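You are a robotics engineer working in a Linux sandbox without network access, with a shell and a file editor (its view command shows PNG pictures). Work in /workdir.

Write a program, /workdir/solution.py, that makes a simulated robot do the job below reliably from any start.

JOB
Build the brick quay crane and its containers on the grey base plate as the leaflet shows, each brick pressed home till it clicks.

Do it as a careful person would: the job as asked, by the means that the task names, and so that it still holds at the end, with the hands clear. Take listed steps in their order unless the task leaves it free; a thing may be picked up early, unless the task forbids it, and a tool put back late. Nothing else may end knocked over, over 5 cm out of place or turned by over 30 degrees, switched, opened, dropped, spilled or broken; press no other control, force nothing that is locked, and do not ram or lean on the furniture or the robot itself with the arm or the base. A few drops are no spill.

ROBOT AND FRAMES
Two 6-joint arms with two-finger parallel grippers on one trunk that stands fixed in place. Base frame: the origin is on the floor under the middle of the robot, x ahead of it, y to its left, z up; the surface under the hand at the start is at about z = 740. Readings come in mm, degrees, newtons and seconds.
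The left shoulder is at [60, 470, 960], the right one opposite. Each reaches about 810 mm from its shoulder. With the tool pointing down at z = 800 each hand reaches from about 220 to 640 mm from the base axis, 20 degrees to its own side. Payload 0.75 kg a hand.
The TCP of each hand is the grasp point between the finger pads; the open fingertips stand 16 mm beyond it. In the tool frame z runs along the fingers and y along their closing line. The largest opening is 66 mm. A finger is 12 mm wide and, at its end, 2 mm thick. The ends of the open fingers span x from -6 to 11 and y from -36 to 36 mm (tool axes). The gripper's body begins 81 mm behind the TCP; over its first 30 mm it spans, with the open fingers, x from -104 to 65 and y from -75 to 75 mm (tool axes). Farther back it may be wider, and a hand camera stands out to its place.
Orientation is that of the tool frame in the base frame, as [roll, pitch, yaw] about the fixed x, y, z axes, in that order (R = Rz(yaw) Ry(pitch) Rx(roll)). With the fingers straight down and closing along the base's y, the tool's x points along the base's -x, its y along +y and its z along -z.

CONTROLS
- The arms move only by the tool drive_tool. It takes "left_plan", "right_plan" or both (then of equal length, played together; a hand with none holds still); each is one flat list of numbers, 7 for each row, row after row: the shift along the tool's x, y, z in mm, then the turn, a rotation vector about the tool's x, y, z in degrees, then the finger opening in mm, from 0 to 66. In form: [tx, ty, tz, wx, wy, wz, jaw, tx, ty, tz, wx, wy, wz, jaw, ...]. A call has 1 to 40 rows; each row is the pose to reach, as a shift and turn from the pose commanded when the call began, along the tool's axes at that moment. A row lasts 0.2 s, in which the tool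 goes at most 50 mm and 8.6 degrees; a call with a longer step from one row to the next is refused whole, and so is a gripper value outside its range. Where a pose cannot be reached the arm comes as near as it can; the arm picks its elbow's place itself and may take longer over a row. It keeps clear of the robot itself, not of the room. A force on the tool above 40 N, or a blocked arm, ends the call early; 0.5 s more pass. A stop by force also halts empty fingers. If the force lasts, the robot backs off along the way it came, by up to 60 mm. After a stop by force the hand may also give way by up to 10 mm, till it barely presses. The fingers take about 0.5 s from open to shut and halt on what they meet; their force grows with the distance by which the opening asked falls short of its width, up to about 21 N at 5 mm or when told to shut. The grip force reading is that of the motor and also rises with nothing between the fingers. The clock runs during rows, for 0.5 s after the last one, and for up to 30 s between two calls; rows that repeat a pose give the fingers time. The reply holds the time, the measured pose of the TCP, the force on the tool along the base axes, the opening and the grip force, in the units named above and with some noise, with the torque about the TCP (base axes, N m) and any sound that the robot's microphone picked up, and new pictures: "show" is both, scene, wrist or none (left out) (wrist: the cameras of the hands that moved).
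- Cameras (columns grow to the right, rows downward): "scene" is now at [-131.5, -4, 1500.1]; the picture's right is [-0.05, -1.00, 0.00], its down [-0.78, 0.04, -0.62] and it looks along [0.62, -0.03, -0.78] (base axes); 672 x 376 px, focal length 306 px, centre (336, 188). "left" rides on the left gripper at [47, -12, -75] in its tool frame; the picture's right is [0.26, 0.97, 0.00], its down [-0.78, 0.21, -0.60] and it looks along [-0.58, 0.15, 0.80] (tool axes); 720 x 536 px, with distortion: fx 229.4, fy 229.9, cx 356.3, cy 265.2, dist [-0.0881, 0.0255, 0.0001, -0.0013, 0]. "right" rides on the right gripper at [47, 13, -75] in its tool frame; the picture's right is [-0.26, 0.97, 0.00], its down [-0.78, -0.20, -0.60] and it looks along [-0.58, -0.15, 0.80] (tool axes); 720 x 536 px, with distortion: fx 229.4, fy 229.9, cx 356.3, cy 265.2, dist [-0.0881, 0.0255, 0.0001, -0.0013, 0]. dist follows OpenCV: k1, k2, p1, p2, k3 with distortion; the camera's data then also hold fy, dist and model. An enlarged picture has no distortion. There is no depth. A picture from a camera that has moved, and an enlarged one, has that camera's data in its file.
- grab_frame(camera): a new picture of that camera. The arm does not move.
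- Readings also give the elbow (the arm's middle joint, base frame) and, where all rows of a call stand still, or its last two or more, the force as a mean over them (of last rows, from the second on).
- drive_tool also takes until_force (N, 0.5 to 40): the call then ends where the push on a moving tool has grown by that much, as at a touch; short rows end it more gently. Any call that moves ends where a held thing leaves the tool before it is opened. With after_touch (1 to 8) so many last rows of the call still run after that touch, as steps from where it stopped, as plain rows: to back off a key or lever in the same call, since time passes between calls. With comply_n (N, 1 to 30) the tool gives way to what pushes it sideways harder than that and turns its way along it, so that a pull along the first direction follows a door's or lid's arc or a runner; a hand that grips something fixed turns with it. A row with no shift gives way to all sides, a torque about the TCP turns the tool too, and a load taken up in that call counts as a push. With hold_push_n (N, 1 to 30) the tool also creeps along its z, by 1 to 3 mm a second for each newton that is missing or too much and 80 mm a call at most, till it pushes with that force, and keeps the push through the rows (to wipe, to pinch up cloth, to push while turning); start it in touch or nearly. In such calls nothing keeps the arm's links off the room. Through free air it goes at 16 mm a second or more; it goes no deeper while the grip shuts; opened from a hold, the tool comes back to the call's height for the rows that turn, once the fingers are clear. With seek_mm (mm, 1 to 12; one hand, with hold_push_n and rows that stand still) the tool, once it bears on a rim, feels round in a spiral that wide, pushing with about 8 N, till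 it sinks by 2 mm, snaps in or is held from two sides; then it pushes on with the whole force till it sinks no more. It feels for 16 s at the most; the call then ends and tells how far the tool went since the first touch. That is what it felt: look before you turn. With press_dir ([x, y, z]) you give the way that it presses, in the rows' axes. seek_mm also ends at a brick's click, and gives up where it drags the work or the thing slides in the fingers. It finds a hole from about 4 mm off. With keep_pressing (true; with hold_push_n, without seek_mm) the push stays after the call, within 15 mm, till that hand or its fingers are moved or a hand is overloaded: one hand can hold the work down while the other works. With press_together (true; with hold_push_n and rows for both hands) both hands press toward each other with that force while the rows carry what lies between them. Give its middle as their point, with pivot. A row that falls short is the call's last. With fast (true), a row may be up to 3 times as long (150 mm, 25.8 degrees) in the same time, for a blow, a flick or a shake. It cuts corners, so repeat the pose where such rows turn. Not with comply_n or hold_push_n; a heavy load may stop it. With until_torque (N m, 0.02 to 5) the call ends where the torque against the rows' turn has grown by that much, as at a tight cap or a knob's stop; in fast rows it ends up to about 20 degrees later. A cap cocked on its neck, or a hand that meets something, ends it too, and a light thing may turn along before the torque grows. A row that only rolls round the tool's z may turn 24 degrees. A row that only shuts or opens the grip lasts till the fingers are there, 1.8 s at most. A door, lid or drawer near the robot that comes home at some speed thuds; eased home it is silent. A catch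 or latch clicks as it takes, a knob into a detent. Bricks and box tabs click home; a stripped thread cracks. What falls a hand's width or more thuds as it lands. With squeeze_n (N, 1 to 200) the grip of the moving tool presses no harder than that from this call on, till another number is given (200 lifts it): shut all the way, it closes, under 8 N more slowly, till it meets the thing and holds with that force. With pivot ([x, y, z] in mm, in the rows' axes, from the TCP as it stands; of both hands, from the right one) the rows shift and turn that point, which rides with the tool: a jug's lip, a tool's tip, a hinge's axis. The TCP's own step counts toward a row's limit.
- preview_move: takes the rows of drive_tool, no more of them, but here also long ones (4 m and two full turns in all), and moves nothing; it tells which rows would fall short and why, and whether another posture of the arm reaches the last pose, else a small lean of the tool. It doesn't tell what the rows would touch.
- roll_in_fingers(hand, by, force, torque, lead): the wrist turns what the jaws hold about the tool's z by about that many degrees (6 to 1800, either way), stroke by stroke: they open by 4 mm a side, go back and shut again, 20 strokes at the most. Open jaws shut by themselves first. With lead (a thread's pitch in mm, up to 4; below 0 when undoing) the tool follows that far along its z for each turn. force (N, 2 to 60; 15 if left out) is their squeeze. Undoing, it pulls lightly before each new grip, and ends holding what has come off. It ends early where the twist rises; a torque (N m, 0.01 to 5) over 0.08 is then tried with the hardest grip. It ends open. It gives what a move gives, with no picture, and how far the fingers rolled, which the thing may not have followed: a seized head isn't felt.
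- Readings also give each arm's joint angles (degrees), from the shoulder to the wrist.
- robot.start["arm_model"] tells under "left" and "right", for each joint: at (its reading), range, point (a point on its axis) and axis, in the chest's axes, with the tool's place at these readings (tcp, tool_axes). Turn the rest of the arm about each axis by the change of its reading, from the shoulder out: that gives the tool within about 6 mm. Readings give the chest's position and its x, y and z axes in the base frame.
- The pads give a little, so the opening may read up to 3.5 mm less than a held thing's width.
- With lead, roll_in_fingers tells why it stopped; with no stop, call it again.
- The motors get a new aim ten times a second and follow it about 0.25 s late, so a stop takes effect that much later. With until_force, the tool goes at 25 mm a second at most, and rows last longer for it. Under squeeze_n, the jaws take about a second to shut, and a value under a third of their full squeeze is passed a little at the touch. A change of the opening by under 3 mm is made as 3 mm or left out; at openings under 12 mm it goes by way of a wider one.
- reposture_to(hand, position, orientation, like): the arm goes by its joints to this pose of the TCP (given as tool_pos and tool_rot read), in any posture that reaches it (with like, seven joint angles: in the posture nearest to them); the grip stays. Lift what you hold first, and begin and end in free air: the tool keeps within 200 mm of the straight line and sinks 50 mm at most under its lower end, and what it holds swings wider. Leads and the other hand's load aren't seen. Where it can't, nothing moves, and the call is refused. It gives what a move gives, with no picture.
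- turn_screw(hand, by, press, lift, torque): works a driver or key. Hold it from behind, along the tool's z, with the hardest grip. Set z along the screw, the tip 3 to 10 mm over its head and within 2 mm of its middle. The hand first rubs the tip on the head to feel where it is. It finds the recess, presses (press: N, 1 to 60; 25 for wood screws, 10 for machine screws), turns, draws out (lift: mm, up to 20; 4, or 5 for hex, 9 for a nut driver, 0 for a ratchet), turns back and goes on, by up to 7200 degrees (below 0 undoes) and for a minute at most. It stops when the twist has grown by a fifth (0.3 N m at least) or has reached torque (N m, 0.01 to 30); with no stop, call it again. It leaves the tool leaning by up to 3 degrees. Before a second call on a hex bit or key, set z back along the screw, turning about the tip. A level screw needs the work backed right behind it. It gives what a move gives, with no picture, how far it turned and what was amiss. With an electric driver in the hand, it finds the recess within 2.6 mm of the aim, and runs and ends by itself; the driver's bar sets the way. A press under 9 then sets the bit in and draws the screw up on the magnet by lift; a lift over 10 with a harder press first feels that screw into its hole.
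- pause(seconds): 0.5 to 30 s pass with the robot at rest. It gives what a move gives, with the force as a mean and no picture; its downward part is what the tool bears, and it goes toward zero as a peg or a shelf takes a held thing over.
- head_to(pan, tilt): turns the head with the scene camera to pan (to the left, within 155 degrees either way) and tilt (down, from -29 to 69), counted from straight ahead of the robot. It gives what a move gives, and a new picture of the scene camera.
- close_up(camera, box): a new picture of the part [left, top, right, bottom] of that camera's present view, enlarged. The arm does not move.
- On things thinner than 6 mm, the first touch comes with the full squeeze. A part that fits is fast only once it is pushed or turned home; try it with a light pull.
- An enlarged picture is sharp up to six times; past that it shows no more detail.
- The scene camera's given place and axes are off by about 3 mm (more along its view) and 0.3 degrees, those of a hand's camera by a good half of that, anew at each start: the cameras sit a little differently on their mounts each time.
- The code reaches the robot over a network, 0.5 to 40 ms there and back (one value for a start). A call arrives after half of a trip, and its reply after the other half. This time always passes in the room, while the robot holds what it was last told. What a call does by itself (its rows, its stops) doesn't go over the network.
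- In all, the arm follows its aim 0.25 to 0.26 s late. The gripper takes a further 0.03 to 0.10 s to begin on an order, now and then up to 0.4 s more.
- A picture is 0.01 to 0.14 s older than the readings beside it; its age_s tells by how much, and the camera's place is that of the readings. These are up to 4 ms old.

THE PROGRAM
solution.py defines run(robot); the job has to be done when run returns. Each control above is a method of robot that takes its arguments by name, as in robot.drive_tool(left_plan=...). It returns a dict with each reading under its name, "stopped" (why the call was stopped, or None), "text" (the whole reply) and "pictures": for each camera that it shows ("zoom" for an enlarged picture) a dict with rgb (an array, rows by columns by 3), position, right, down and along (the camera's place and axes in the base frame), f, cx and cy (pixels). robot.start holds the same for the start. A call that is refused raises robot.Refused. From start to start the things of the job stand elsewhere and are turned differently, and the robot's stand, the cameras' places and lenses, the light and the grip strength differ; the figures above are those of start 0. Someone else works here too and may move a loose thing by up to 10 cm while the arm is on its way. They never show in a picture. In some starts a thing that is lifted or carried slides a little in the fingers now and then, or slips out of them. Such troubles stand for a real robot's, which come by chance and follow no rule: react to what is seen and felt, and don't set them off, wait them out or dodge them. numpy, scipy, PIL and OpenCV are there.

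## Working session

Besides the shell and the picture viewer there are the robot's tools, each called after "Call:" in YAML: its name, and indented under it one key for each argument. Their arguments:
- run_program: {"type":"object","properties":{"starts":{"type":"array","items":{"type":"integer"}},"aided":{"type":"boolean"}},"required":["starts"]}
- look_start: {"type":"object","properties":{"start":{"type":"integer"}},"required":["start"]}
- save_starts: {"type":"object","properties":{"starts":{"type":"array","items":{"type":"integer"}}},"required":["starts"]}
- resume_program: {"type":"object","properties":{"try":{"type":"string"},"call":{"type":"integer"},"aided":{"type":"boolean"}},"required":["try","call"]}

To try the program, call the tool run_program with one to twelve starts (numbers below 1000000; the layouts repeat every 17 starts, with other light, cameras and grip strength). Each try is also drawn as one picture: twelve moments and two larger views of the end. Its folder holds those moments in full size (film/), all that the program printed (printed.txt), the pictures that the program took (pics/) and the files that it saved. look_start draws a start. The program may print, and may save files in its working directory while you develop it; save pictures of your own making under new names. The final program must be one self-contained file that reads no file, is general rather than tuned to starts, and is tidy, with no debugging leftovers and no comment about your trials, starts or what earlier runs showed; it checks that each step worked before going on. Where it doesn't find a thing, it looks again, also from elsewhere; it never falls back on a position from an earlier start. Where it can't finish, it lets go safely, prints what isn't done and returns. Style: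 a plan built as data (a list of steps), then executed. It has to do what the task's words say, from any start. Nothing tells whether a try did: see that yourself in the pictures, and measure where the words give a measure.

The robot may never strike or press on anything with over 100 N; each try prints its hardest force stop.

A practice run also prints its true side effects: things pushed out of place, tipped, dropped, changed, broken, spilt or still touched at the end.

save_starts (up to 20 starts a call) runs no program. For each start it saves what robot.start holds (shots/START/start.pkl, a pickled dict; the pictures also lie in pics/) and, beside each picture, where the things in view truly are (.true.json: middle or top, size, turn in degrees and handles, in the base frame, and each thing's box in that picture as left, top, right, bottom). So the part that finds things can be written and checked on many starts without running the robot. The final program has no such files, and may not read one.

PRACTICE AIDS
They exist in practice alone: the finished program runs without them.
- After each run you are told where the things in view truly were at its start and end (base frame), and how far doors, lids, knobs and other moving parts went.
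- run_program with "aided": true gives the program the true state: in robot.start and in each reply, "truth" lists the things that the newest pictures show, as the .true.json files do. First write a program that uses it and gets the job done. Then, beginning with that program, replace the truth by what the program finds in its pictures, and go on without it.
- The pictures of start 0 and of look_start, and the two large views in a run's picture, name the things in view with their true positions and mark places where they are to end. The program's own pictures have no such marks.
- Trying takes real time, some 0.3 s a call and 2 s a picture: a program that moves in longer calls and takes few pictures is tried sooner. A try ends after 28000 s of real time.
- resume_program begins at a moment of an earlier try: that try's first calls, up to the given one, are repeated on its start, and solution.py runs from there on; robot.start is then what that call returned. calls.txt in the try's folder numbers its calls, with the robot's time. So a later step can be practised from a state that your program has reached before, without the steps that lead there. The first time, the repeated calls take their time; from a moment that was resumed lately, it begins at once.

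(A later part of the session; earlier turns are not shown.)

```bash
cd /workdir && cat src/40_arm.py src/50_hand.py
```

```text
# ---------------------------------------------------------------------------------------------- the arms

class Trouble(Exception):
    """A step went otherwise than planned."""


class Stopped(Trouble):
    """The robot ended a move by itself."""


class Rig:
    """The robot, its newest readings and what it has heard."""

    def __init__(self, robot):
        self.robot, self.readings = robot, robot.start
        self.clicks = 0                         # the clicks of the present step, less the pops of loosened parts

    @property
    def clicked(self):
        return self.clicks > 0

    def call(self, control, **arguments):
        try:
            reply = getattr(self.robot, control)(**arguments)
        except self.robot.Refused as refusal:
            raise Trouble(f"{control} was refused: {refusal}") from refusal
        if "right_tool_pos" in reply:
            self.readings = reply
        sounds = str(reply.get("heard"))
        self.clicks += sounds.count("click") - sounds.count("pop")
        return reply

    def close_up(self, camera, box):
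        return Picture(self.call("close_up", camera=camera, box=[int(round(v)) for v in box])["pictures"]["zoom"])

    def head_picture(self, pan, tilt):
        wide = Picture(self.call("head_to", pan=pan, tilt=tilt)["pictures"]["scene"])
        tile = wide.size * wide.f / SURVEY_FOCUS
        centres = [wide.centre + 0.97 * tile * shift for shift in product((-1, 0, 1), (-0.5, 0.5))]
        return stitch(wide, [self.close_up("scene", np.r_[at - tile / 2, at + tile / 2]) for at in centres])


DOWN = np.diag([-1.0, 1.0, -1.0, 1.0])          # the tool with its fingers down
UPPER_ARM_OFFSET = 11.2                         # the upper arm leans this much more than its joint reads
TRUNK_FRONT, TRUNK_TOP = 222.0, 835.0           # the robot keeps a gripper's body out of this corner
ROW_TURN = 7.5
DESCENT, WRIST_WAY = 25.0, (2, -2, 2)           # a descent's length, and how far the wrist's joints turn in it
STIFFNESS = np.array([4.9, 4.9, 4.9, 2.0, 2.0, 2.0])        # N m for each degree that a joint trails its command


class Arm:
    """One arm.  Its joints are swing, shoulder, elbow, forearm roll, wrist pitch and wrist roll."""

    def __init__(self, rig, side):
        self.rig, self.side = rig, side
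        start = rig.robot.start
        model = start["arm_model"][side]
        points = np.array(list(model["point"]) + [model["tcp"]]) + start["chest position"]
        self.shoulder = points[1]
        self.lengths = norm(np.diff(points[1::2], axis=0))
        self.ranges = np.delete(np.array(model["range"], float), 2, axis=0)
        self.ranges[1:3] += [[UPPER_ARM_OFFSET], [-UPPER_ARM_OFFSET]]
        self.ranges[[2, 4], 0] = 10             # keeps the elbow and the wrist from being straight
        self.errors = np.zeros(9)               # what the joints' readings and the shoulder's place are off by
        self.trail = np.zeros(6)                # how much more than foreseen the joints trail after a descent
        self.exact = None                       # the tool's pose as a picture gives it, until the arm moves again
        self.aim, self.jaw, self.anchored = self.read_pose(), self.gap, False

    def read(self, name):
        return np.array(self.rig.readings[f"{self.side}_{name}"], float)

    def read_pose(self):
        if self.exact is not None:
            return self.exact
        return pose(self.read("tool_pos"), Rotation.from_euler("xyz", self.read("tool_rot"), degrees=True).as_matrix())

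    @property
    def gap(self):
        return float(np.clip(self.read("finger_gap"), 0, 66))

    @property
    def joints(self):
        return self.solve(self.read_pose())

    @property
    def pose(self):
        return self.true_tool(self.joints, self.errors)

    def solve(self, tools):
        """The joints that give these poses to an arm without errors."""
        upper, fore, hand = self.lengths
        x, y, z = np.moveaxis(tools[..., :3, 3] - hand * tools[..., :3, 2] - self.shoulder, -1, 0)
        elbow = np.arccos(np.clip((x * x + y * y + z * z - upper ** 2 - fore ** 2) / (2 * upper * fore), -1, 1))
        lean = np.arctan2(np.hypot(x, y), z) - np.arctan2(fore * np.sin(elbow), upper + fore * np.cos(elbow))
        swing = np.arctan2(y, x)
        forearm = Rotation.from_euler("ZY", np.stack([swing, lean + elbow], -1).reshape(-1, 2)).inv().as_matrix()
        wrist = np.moveaxis(forearm.reshape(tools[..., :3, :3].shape) @ tools[..., :3, :3], (-2, -1), (0, 1))
        return np.degrees(np.stack([swing, lean, elbow, np.arctan2(wrist[1, 2], wrist[0, 2]),
                                    np.arccos(np.clip(wrist[2, 2], -1, 1)), np.arctan2(wrist[2, 1], -wrist[2, 0])], -1))

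    def tool(self, joints):
        upper = Rotation.from_euler("ZY", joints[:2], degrees=True).as_matrix()
        fore = upper @ turn(y=joints[2])
        hand = fore @ Rotation.from_euler("ZYZ", joints[3:], degrees=True).as_matrix()
        return pose(self.shoulder + self.lengths @ [upper[:, 2], fore[:, 2], hand[:, 2]], hand)

    def true_tool(self, joints, errors):
        return pose(errors[6:]) @ self.tool(joints + errors[:6])

    def joints_for(self, tools):
        return self.solve(pose(-self.errors[6:]) @ tools) - self.errors[:6]

    def spare(self, tools):
        """How many degrees these poses leave to the joint that is nearest its limit."""
        return (np.ptp(self.ranges, axis=1) / 2 - np.abs(self.joints_for(tools) - self.ranges.mean(1))).min(-1)

    def drawn_in(self, tool, reach=597.0):
        """The pose, shifted level toward the shoulder as far as it takes to be within reach."""
        wrist = apply(tool, (0, 0, -self.lengths[2])) - self.shoulder - self.errors[6:]
        excess = max(0.0, norm(wrist[:2]) - np.sqrt(reach ** 2 - wrist[2] ** 2))
        return pose(-excess * wrist * (1, 1, 0) / norm(wrist[:2])) @ tool

    def line(self, first, last, count):
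        """Poses along a straight line, turning the way that the wrist can."""
        places = np.linspace(first[:3, 3], last[:3, 3], count + 1)[1:]
        postures = np.linspace(self.joints_for(first), self.joints_for(last), count + 1)[1:]
        return [self.drawn_in(pose(place, self.true_tool(joints, self.errors)[:3, :3]), 602.0)
                for place, joints in zip(places, postures)]

    def jacobian(self, joints, point):
        """How a point that rides on the tool moves, in mm for each degree of each joint."""
        here = apply(self.tool(joints), point)
        return np.array([apply(self.tool(joints + step), point) - here for step in 0.01 * np.eye(6)]).T / 0.01

    def sag(self, joints):
        reach = norm((self.tool(joints)[:3, 3] - self.shoulder)[:2])
        return np.array([0, 0.16 + 0.0021 * reach, 0.3, 0, 0, 0])

    @property
    def command(self):
        if not self.anchored:
            self.anchor()
        return self.solve(self.aim)

    def play(self, commands):
        """Plays joint commands, one in each row."""
        self.exact = None
        for first in range(0, len(commands), 20):
            aims = np.array([self.tool(command) for command in commands[first:first + 20]])
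            rows = [np.r_[offset_of(shift), self.jaw] for shift in inverse(self.aim) @ aims]
            reply = self.rig.call("drive_tool", **{f"{self.side}_plan": np.ravel(rows).tolist()})
            self.aim = aims[-1]
            self.anchored &= "out of reach" not in reply["text"]
            if reply["stopped"]:
                self.aim, self.anchored = self.read_pose(), False
                raise Stopped(f"the {self.side} arm was {reply['stopped']}")

    def anchor(self):
        """Rows count from the robot's own last command, which is not known at the start and after a stop."""
        self.aim = self.read_pose()
        for lift in (0, 8, 20):
            aim = raised(self.tool(self.joints - self.sag(self.joints)), lift)
            angles = Rotation.from_matrix(aim[:3, :3]).as_euler("xyz", degrees=True)
            with suppress(Trouble):
                self.rig.call("reposture_to", hand=self.side, position=aim[:3, 3].tolist(),
                              orientation=angles.tolist(), like=self.read("joint angles").tolist())
                self.aim, self.anchored, self.exact = aim, True, None
                return

    def steps_through(self, commands, pace):
        """Rows from the present command through these ones, at most `pace` mm apart."""
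        rows = [self.command]
        for command in commands:
            step = offset_of(inverse(self.tool(rows[-1])) @ self.tool(command))
            count = int(max(norm(step[:3]) / pace, norm(step[3:]) / ROW_TURN, np.abs(command - rows[-1]).max() / 12)) + 1
            rows += list(np.linspace(rows[-1], command, count + 1)[1:])
        return rows[1:]

    def move(self, *tools, pace=40.0):
        """Takes the tool through these poses, to within a few mm."""
        if self.spare(np.array(tools)).min() < 0:
            raise Trouble(f"the {self.side} arm cannot reach that far")
        rows = self.steps_through([joints - self.sag(joints) for joints in self.joints_for(np.array(tools))], pace)
        self.play(rows + rows[-1:])
        if norm(self.pose[:3, 3] - tools[-1][:3, 3]) > 25:
            self.anchored = False
            raise Trouble(f"the {self.side} arm fell short")

    def rising(self, heights):
        """Commands that go straight up.  The first one takes up the shoulder's slack, so that nothing is dragged."""
        postures = self.joints_for(np.array([self.drawn_in(raised(self.pose, up), 604.0) for up in (0, *heights)]))
        return [joints - self.sag(joints) * (1, 1.9, 1, 1, 1, 1) for joints in postures]

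    def rise(self, height):
        self.play(self.steps_through(self.rising(height * np.array([0.3, 0.6, 1])), 12))

    def descend(self, goal, beyond=0.0):
        """Comes straight down to the goal, slowly and with each joint turning one way, so that friction repeats.

        To land on something there, it aims a little beyond.
        """
        if self.spare(goal) < 0:
            raise Trouble(f"the {self.side} arm cannot reach that far")
        joints = self.joints_for(raised(goal, -beyond))
        rates, sag = self.jacobian(joints, TIP), self.sag(joints)
        way = np.r_[np.linalg.solve(rates[:, :3], DESCENT * UP - rates[:, 3:] @ WRIST_WAY), WRIST_WAY]
        command = joints - sag - np.clip(way, -1, 1) * (0.17, 0.7 * sag[1], 0.45, 0.15, 0.2, 0.15) - self.trail
        lift_off = self.rising([9]) if self.pose[2, 3] < goal[2, 3] + DESCENT / 2 else []
        way_down = [command + share * way for share in np.linspace(0.9, 0, 10)]
        self.play(self.steps_through(lift_off + [command + way], 15) + way_down)

    def make_up_for(self, goal, landed):
        """Corrects the next descent by what the last one missed.  One that has landed tells nothing of the height."""
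        miss = (apply(self.pose, TIP) - apply(goal, TIP)) * (1, 1, not landed)
        if self.anchored and norm(miss) < 9:
            self.trail += np.linalg.pinv(self.jacobian(self.joints, TIP)) @ miss * (0.45 if norm(miss) < 1.5 else 0.85)
            self.trail[5] += 0.6 * rotvec(inverse(goal) @ self.pose)[2]
            self.trail = np.clip(self.trail, -0.8, 0.8)

    def pushing(self, joints, force, point, ways):
        """The command that pushes down with a point on the tool, while the joints turn these ways (1 to -1)."""
        torques = -force * np.degrees(self.jacobian(joints, point)[2]) / 1000
        return joints - self.sag(joints) * (1 - 0.7 * ways) + torques / STIFFNESS

    def press(self, force, point):
        rows = list(np.linspace(self.command, self.pushing(self.joints, force, point, 1 if force else 0.5), 6)[1:])
        self.play(rows + rows[-1:])

    def drag(self, shift):
        """Slides what the fingertips rest on over the table."""
        postures = self.joints_for(np.array([pose(share * shift) @ self.pose for share in np.linspace(0, 1, 14)]))
        ways = np.sign(postures[-1] - postures[0])
        self.play(self.steps_through([self.pushing(joints, 7, TIP, ways) for joints in postures], 10))
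        self.press(0, TIP)

    def press_home(self, point, forces):
        """Presses harder and harder till a click is heard, and lets up again."""
        with suppress(Stopped):
            for force in forces:
                if not self.rig.clicked:
                    self.press(force, point)
        self.press(0, point)

    def set_jaw(self, opening):
        self.jaw = float(opening)
        self.play([self.command] * 2)


# ---------------------------------------------------------------------------------------------- the hands' cameras

HAND_VIEW = (120, 0, 600, 357)
ERROR_SPREAD = np.array([1.3, 0.2, 0.33, 3, 3, 2.5, 12, 4, 1.2])


class Hand(Arm):
    """An arm with its camera.  Whatever it sees standing on the table teaches it its own errors."""

    def __init__(self, rig, side):
        super().__init__(rig, side)
        self.lens = Picture(rig.robot.start["pictures"][side])
        self.given_mount = self.mount = inverse(self.read_pose()) @ self.lens.pose
        self.doubt = self.first_doubt()
        self.load = None                        # the held part, in the tool's frame
        self.shunned = []                       # poses at which something has lately gone wrong
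        self.calibrated = False

    def first_doubt(self):
        """The covariance of the errors.  They are large at the wrist, but mostly cancel at the fingertips."""
        joints = self.solve(offset(*self.shoulder[:2] + (480, 0), TABLE) @ DOWN)
        slopes = np.c_[self.jacobian(joints, TIP), np.eye(3)] / 6
        return np.linalg.inv(np.diag(ERROR_SPREAD ** -2) + slopes.T @ slopes)

    def camera(self, picture, errors=None):
        joints = self.solve(picture.pose @ inverse(self.given_mount))
        return self.true_tool(joints, self.errors if errors is None else errors) @ self.mount

    def look(self, box=HAND_VIEW):
        picture = self.rig.close_up(self.side, box)
        self.exact = picture.pose @ inverse(self.given_mount)
        return picture

    def fingers(self):
        return finger_shape(round(self.gap)), inverse(self.mount)

    def screens(self):
        return [self.fingers()] + ([(shape_of(self.load.name), inverse(self.mount) @ self.load.pose)] if self.load else [])

    def find_mount(self, pictures):
        """Measures where the camera sits from the open fingertips."""
        tips, shifts = finger_shape(self.gap, FINGER_CUTS[:2]), []
        for picture in pictures:
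            fits = [fit_shape(picture, tips, inverse(self.given_mount) @ offset(x, y), (), (7, 4, 2, 1.2), (3, 3, 2, 0.1, 0.1, 0.1))
                    for x, y in product((-2.5, 0, 2.5), repeat=2)]
            shifts.append(inverse(max(fits, key=lambda fit: fit.score).pose)[:3, 3])
        self.mount = pose(np.median(shifts, axis=0), self.given_mount[:3, :3])

    def sensitivity(self, picture, expected):
        """How the arm's errors shift and turn a thing that is seen, along the thing's own axes."""
        seen_at = inverse(self.camera(picture)) @ expected
        return np.array([offset_of(inverse(expected) @ self.camera(picture, self.errors + step) @ seen_at)
                         for step in 0.01 * np.eye(9)]).T / 0.01

    def learn(self, picture, fit, expected):
        """A Kalman step.  A thing that has been moved still tells the table's height and tilt."""
        self.doubt += np.diag((0.018 * ERROR_SPREAD) ** 2)
        slopes = self.sensitivity(picture, expected)
        miss = offset_of(inverse(expected) @ self.camera(picture) @ fit.pose)
        for shift, spin in ((2, 0.7), (50, 20)):
            spread = slopes @ self.doubt @ slopes.T + 4 * fit.doubt + np.diag(np.square([shift, shift, 0.5, 0.25, 0.25, spin]))
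            if miss @ np.linalg.solve(spread, miss) < 20:
                gain = self.doubt @ slopes.T @ np.linalg.inv(spread)
                self.errors, self.doubt = self.errors - gain @ miss, self.doubt - gain @ slopes @ self.doubt
                return

    def spot(self, picture, shape, expected, reach):
        """Fits a thing that stands on the table within `reach` of where it is expected; the pose is the camera's."""
        slopes, screens = self.sensitivity(picture, expected), self.screens()
        unsure = np.sqrt(np.diag(slopes @ self.doubt @ slopes.T))
        guess = inverse(self.camera(picture)) @ expected
        guesses = [guess @ offset(z=z, rz=yaw) for z in either_way(2 * unsure[2], 250 / shape.length)
                   for yaw in either_way(2 * unsure[5] + reach / 4, 160 / shape.length)]
        slack = (20, 20, 0.4 + 2 * unsure[2], *np.maximum(unsure[3:5], 0.15), 10)
        fits = [fit_shape(picture, shape, found.pose, screens, slack=slack)
                for found in search_near(picture, shape, guesses, reach + 2.5 * unsure[:2].max(), screens, keep=4)]
        fit = max(fits, key=lambda fit: fit.worth, default=Fit(guess, 0.0, 0))
        return counted_off(picture, shape, fit, screens) if reach >= PITCH / 2 else fit

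    def locate(self, picture, shape, expected, reach):
        """Spots a thing and learns from it.  The pose is the room's."""
        fit, screens = self.spot(picture, shape, expected, reach), self.screens()
        free = fit_shape(picture, shape, fit.pose, screens, (1.5, 1))
        if free.score > 0.6 and free.count > 150:
            self.learn(picture, free, expected)
        level = inverse(self.camera(picture)) @ standing(self.camera(picture) @ fit.pose, expected[2, 3])
        fit = fit_shape(picture, shape, level, screens, (2.5, 1.5, 1), (20, 20, 0.4, 0.25, 0.25, 10))
        return fit._replace(pose=self.camera(picture) @ fit.pose)

    def calibrate(self, pictures, things):
        """Finds the errors that most of the things in these pictures agree on, and then refines them."""
        self.find_mount(pictures)
        self.errors, self.doubt = np.zeros(9), self.first_doubt()
        sights = []
        for picture in pictures:
            places = apply(inverse(self.camera(picture)), [at[:3, 3] + 10 * UP for _, at in things])
            sights += [(picture, *things[k]) for k in np.argsort(norm(places))[:8]
                       if picture.shows(picture.project(places[k]), 40)]
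        slopes, misses = np.zeros((len(sights), 6, 9)), np.zeros((len(sights), 6))
        for k, (picture, shape, at) in enumerate(sights):
            if shape.length < 70 and (fit := self.spot(picture, shape, at, 6)).score > 0.42:
                sureness = np.linalg.inv(np.linalg.cholesky(9 * fit.doubt + np.diag([2, 2, 1, 1, 1, 1])))
                slopes[k] = sureness @ self.sensitivity(picture, at)
                misses[k] = sureness @ offset_of(inverse(at) @ self.camera(picture) @ fit.pose)
        known = np.linalg.inv(self.doubt)
        for leeway in (12, 6, 4, 3, 2, 2, 2):
            weights = (1 + (norm(misses + slopes @ self.errors) / leeway) ** 2) ** -2
            self.doubt = np.linalg.inv(known + np.einsum("n,nij,nik", weights, slopes, slopes))
            self.errors = -self.doubt @ np.einsum("n,nij,ni", weights, slopes, misses)
        for sight in sights:
            self.locate(*sight, 4)
        self.calibrated = True

    def grip(self, part):
        """Shuts the fingers on a part, which they centre and partly square.  Gives the ways in which it may sit."""
        opening, held = self.jaw, inverse(self.pose) @ part.pose
        self.set_jaw(0)
        if not KINDS[part.name].width * PITCH - 4.5 < self.gap < opening - 5:
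            self.set_jaw(opening)
            raise Trouble(f"the fingers did not get hold of the {part.name}")
        pinched = apply(held, apply(inverse(held), TIP - 6 * UP) * (1, 0, 1))
        roll, _, twist = np.degrees(np.arcsin(np.cross(held[:3, 1], (0, np.sign(held[1, 1]), 0))))
        shares = product(*(np.linspace(angle, 0, int(abs(angle) / 3.5) + 1) for angle in (roll, twist)))
        ways = [offset(*pinched * (1, 0, 1), rx=rx, rz=rz) @ pose(-pinched) @ held for rx, rz in shares]
        self.load = Part(part.name, ways[0])
        return ways

    def release(self, opening):
        self.set_jaw(opening)
        self.load = None

    def look_at_load(self):
        name, held = self.load
        pixels = self.lens.project(apply(inverse(self.mount) @ held, shape_of(name).hulls[0]))
        return self.look(np.clip([pixels.min(0) - 16, pixels.max(0) + 22], 0, self.lens.size).ravel())

    def measure_load(self, ways=None):
        """Finds where the held part sits, if it can.  The pads leave it free to slide along them and to pitch."""
        name = self.load.name
        if self.gap < 8:
            self.load = None
            raise Trouble(f"the {name} has left the fingers")
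        shape, picture, screens = shape_of(name), self.look_at_load(), [self.fingers()]
        guesses = inverse(self.mount) @ np.array(ways or [self.load.pose])
        reach, skew = (2.5, 0.4) if len(guesses) == 1 else (7, 2)
        spin = 3 if KINDS[name].form == "round" and not is_narrow(name) else skew
        depth = 0.03 if is_narrow(name) else 1

        def best_fit(guesses, reach, axes, slack):
            fits = [fit_shape(picture, shape, found.pose, screens, (6, 4, 2.5, 1.5), slack)
                    for found in search_near(picture, shape, guesses, reach, screens, 3, axes)]
            return max(fits, key=lambda fit: fit.score, default=Fit(guesses[0], 0.0, 0))

        fit = best_fit(guesses, reach, (0, 1), (2, 1, depth, skew, 1, spin))
        if fit.score < 0.52 or len(guesses) == 1 and norm((fit.pose - guesses[0])[:3, 3]) > 1.2:
            pitched = [guesses[0] @ offset(ry=pitch) for pitch in either_way(24, 3)]
            slid = best_fit(pitched, 12, (0, 2), (3, 1, 3, skew, 4, spin))
            fit = slid if slid.score > max(fit.score + 1.2 / np.sqrt(slid.count + 1), least_score(name)) else fit
        if KINDS[name].length > 2:
            fit = counted_off(picture, shape, fit, screens)
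        if seen := fit.score > least_score(name) - 0.05:
            self.load = Part(name, self.mount @ fit.pose)
        return seen

    def lower_load(self, height):
        """Takes the held part to sit so much lower, on the same line of sight."""
        sight = apply(self.load.pose, 10 * UP) - self.mount[:3, 3]
        self.load = Part(self.load.name, pose(-height * sight / (self.pose[2, :3] @ sight)) @ self.load.pose)

    @property
    def overhang(self):
        """How far the fingertips reach below the held part's foot."""
        return -apply(inverse(self.load.pose), hand_points(round(self.gap), 0))[:, 2].min()


def either_way(limit, step):
    count = int(limit / step + 0.5)
    return np.arange(-count, count + 1) * step
```

```bash
cd /workdir && cat src/60_planner.py
```

```text
# ---------------------------------------------------------------------------------------------- choosing grasps and ways

HOVER = 55.0
CLEARANCE = 22.0
RELAY_COST = 2.5

# A hand takes the part that stands at `source` by a grasp (the tool's pose in the part's frame) and with this opening.
# It fits it at a seat in the base plate's frame or, with no seat, puts it down at the best of the places.
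Carry = namedtuple("Carry", "cost hand source grasp opening seat places", defaults=[None] * 6)
Places = namedtuple("Places", "poses costs")


def opening_for(name):
    return KINDS[name].width * PITCH + 16


def span_of(name, twist):
    """How wide a part is between fingers that are turned against it by this much."""
    length, width = 2 * half_size(name)
    across, along = np.cos(np.radians(twist)), abs(np.sin(np.radians(twist)))
    return min((width + 20 * along) / across, width * across + length * along)


@lru_cache(maxsize=None)
def grasps_of(name, along, most_lean, most_roll):
    """Grasps across the part's width, with their leans and rolls.  A flat part is taken right down at the table."""
    tip = 0.0 if is_flat(name) else 6.0
    half = (KINDS[name].height - tip) / 2
    along = 5.0 if KINDS[name].form == "slope" else along
    options = np.array(list(product((0, 180), either_way(most_lean, 6), either_way(most_roll * (tip > 0), 7))))
    grasps = []
    for flip, lean, roll in options:
        height = tip + half * np.cos(np.radians(lean)) + 5.1 * np.sin(np.radians(abs(lean))) + 0.3 * abs(roll)
        attitude = offset(along, 0, height, rz=flip) @ offset(rx=roll) @ offset(ry=lean) @ DOWN
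        grasps.append(attitude @ offset(-PAD_X, 0, half - TIP_Z))
    return np.array(grasps), np.abs(options[:, 1]), np.abs(options[:, 2])


def turned(name, matrix, span=360):
    """The poses in which the part stands just as it does in this one."""
    return matrix @ np.array([offset(rz=yaw) for yaw in range(0, span, symmetry(name))])


def carried(points, tools):
    return points @ tools[:, :3, :3].transpose(0, 2, 1) + tools[:, None, :3, 3]


def tool_costs(hand, tools, gap, ground, least_spare=0.8):
    """What speaks against working at each of these poses: joints near their limits, and things in the way."""
    spare = np.minimum(hand.spare(tools), hand.spare(raised(tools, 30)) + 3)
    usable = spare > least_spare
    costs = np.where(usable, 0.04 * np.maximum(least_spare + 8 - spare, 0) ** 2, np.inf)
    for margin, weight, most in ((2, 0.35, 200), (8, 0.05, 20)):
        costs[usable] += weight * np.minimum(ground.depth(carried(hand_points(gap, margin), tools[usable])), most)
    x, _, z = carried(BODY_POINTS, tools[usable]).T
    costs[usable] += np.maximum(np.where(x < TRUNK_FRONT, TRUNK_TOP, TABLE + 6) - z, 0).max(0, initial=0)
    for shunned in hand.shunned:
        costs += 2 * ((norm((tools - shunned)[..., :2, 3]) < 25) & (norm((tools - shunned)[..., :3, 0]) < 0.4))
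    return costs


def best_picks(hand, name, places, grasps, gap, ground):
    """For each place and grasp: the least cost of taking the part, and the part's pose that goes with it."""
    sources = turned(name, places[:, None])
    costs = tool_costs(hand, sources[:, :, None] @ grasps, gap, ground)
    return costs.min(1), np.take_along_axis(sources, costs.argmin(1)[..., None, None], 1)


def loose_picks(hand, part, ground):
    """The best ways to take a part that is only to be moved.  If need be it is taken aslant or off its middle."""
    name, kind = part.name, KINDS[part.name]
    twists = () if kind.form == "round" else (22, -22) if kind.form == "slope" else (22, -22, 42, -42)
    alongs = either_way(half_size(name)[0] - PITCH, 32 if kind.length > 4 else 16) if kind.length > 3 else [0.0]
    options = [(along, 0, 16) for along in alongs] + [(0.0, twist, 10) for twist in (0, *twists)]
    picks = []
    for along, twist, room in options:
        grasps, leans, rolls = grasps_of(name, along, 54, 14)
        grasps, opening = offset(rz=twist) @ grasps, min(round(span_of(name, twist)) + room, 66)
        (costs,), (sources,) = best_picks(hand, name, part.pose[None], grasps, opening, ground)
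        costs += (leans / 30) ** 2 + (rolls / 8) ** 2 + abs(twist) / 12 + (along / 70) ** 2 + (16 - room) / 8
        picks += [Carry(costs[k], hand, sources[k], grasps[k], opening) for k in np.argsort(costs)[:6]]
    return sorted(picks, key=lambda pick: pick.cost)[:16]


def free_places(name, ground, hands, plate):
    """Poses with room for the part and the fingers on the bare table, close to the hands and the base plate."""
    spots = np.mgrid[220:700:20, -600:500:20].reshape(2, -1).T
    spine = np.linspace(-1, 1, 9)[:, None] * np.r_[np.ptp(half_size(name)), 0, 0]
    distances = [norm(spots - point[:2]) for point in (plate[:3, 3], *(hand.shoulder for hand in hands))]
    distances[0] = distances[0] + 250
    places = set()
    for yaw in range(0, symmetry(name), 15):
        room = ground.room[ground.cells(spots[:, None] + (spine @ turn(z=yaw).T)[:, :2])].min(1) - half_size(name)[1]
        for pair, wanted in product(combinations(distances, 2), (25, 70)):
            order = np.argsort(np.max(pair, axis=0) + 4 * np.maximum(wanted - room, 0))
            places.update((*spots[k], yaw) for k in order[room[order] > 14][:6])
    return np.array([offset(x, y, TABLE, rz=yaw) for x, y, yaw in sorted(places)]).reshape(-1, 4, 4)


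def outlook_costs(tools, plate):
    """A hand's camera sees more of the studs from over the plate's middle."""
    costs = norm((tools @ (47, 0, 0, 1) - plate[:, 3])[..., :2]) / 150
    return costs - costs.min()


def fitting_costs(hand, step, plate, ground):
    """The seats and the grasps for a step, and what speaks against each pair of them."""
    grasps, leans, _ = grasps_of(step.kind, studs_under(step).mean(0)[0], 30, 0)
    seats = turned(step.kind, pose(seat_of(step)), 180)
    tools = plate @ seats[:, None] @ grasps
    costs = tool_costs(hand, tools, opening_for(step.kind) - 4, ground, 4)
    return seats, grasps, costs + outlook_costs(tools, plate) + (leans / 13) ** 2


def last_carries(hands, step, places, plate, ground):
    """The best carry from each of the places to the step's seat."""
    best, opening = [Carry(np.inf)] * len(places), opening_for(step.kind)
    for hand in hands:
        seats, grasps, fitting = fitting_costs(hand, step, plate, ground)
        good = np.argsort(fitting.min(0))[:len(grasps) if len(places) == 1 else 8]
        costs, sources = best_picks(hand, step.kind, places, grasps[good], opening, ground)
        costs += fitting.min(0)[good]
        for i, k in enumerate(costs.argmin(1)):
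            if costs[i, k] < best[i].cost:
                seat = seats[fitting[:, good[k]].argmin()]
                best[i] = Carry(costs[i, k], hand, sources[i, k], grasps[good[k]], opening, seat)
    return best


def best_place(hand, name, grasp, opening, places, ground):
    """The least cost of putting a part down by this grasp, and the part's pose that goes with it."""
    poses = turned(name, places.poses[:, None])
    costs = tool_costs(hand, poses @ grasp, opening, ground, 3) + places.costs[:, None]
    return costs.min(), poses.reshape(-1, 4, 4)[costs.argmin()]


def best_relay(hands, step, part, plate, ground, later_ground):
    """The best carry to a free place, counting what it will cost to go on from there when the step is due."""
    poses, best = free_places(part.name, later_ground, hands, plate), Carry(np.inf)
    onward = [carry.cost for carry in last_carries(hands, step, poses, plate, later_ground)]
    places = Places(poses, np.minimum(onward, 10 + norm((poses - plate)[:, :2, 3]) / 100))
    picks = [pick for hand in hands for pick in loose_picks(hand, part, ground)]
    for pick in sorted(picks, key=lambda pick: pick.cost):
        if RELAY_COST + pick.cost + places.costs.min(initial=np.inf) < best.cost:
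            cost = RELAY_COST + pick.cost + best_place(pick.hand, part.name, pick.grasp, pick.opening, places, ground)[0]
            best = min(best, pick._replace(cost=cost, places=places), key=lambda carry: carry.cost)
    return best


def next_carry(hands, step, part, plate, ground):
    """The first carry on the cheapest way of a loose part to its seat."""
    direct, = last_carries(hands, step, part.pose[None], plate, ground)
    if direct.cost < RELAY_COST:
        return direct
    return min(direct, best_relay(hands, step, part, plate, ground, ground), key=lambda carry: carry.cost)


def best_poke(hands, plate, spot, ground, shift):
    """The hand and the pose in which shut fingers best stand on a spot of the plate, also once that is shifted."""
    options = np.array(list(product(range(0, 360, 90), either_way(30, 6), either_way(14, 7))))
    tools = plate @ np.array([offset(*spot, rz=yaw) @ offset(rx=roll) @ offset(ry=lean) @ DOWN @ pose(-TIP)
                              for yaw, lean, roll in options])
    costs = np.array([tool_costs(hand, raised(tools, STUD_HEIGHT + 3), 0, ground, 3)
                      + 100 * (hand.spare(pose(shift) @ tools) < 3)
                      + norm(hand.joints_for(tools) - hand.joints) / 200 for hand in hands])
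    costs += 3 * outlook_costs(tools, plate) + (options[:, 1] / 13) ** 2 + (options[:, 2] / 6) ** 2
    which, best = np.unravel_index(costs.argmin(), costs.shape)
    return hands[which], tools[best]


def plate_shift(hands, steps, plate, ground, loose):
    """How the base plate is best shifted for these steps; not at all while the first one's seat is within reach."""
    def reach_cost(step, shift):
        return min(20, *(fitting_costs(hand, step, pose(shift) @ plate, ground)[2].min() for hand in hands))

    def cost(shift):
        covered = foot + shift
        return (sum(reach_cost(step, shift) for step in steps) + norm(shift) / 15 + crowd.depth(covered) / 20
                + 100 * np.mean(~crowd.table[crowd.cells(covered)]))

    if reach_cost(steps[0], np.zeros(3)) < 6:
        return np.zeros(3)
    foot, crowd = apply(plate, shape_of("base plate").edges[::7, :3] * (1.1, 1.2, 0)), ground.with_parts(loose)
    return min([np.zeros(3)] + [length * way for length in (25, 45, 70, 100) for way in ring(12)], key=cost)


def plan_way(hand, goal, ground):
    """Poses that lead the tool to the goal: up, across and down, no higher and no farther round than need be."""
    points = hand_points(round(max(hand.gap, hand.jaw)), 0)
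    if hand.load:
        points = np.vstack([points, apply(hand.load.pose, shape_of(hand.load.name).edges[::5, :3])])
    start, ground, ways = hand.pose, ground.grown(CLEARANCE), []
    for level, pull in product(TABLE + np.array([75, 100, 125, 150, 180, 220, 280, 350]), (0, 50, 120)):
        first, last = (hand.drawn_in(pose([-pull * (end[0, 3] > 450), 0, max(level - end[2, 3], 0)]) @ end) for end in (start, goal))
        way, cost = [], 2.0 * pull
        for here, there in ((start, first), (first, last), (last, goal)):
            length = norm((there - here)[:3, 3]) + np.abs(hand.joints_for(there) - hand.joints_for(here)).max()
            leg = np.array(hand.line(here, there, int(length / 35) + 1))
            cost += length * (1 + ground.depth(carried(points, leg)).mean() + 1000 * (hand.spare(leg).min() < 0))
            way += list(leg) if length > 1 or there is goal else []
        ways.append((cost, way))
    return min(ways, key=lambda way: way[0])[1]
```

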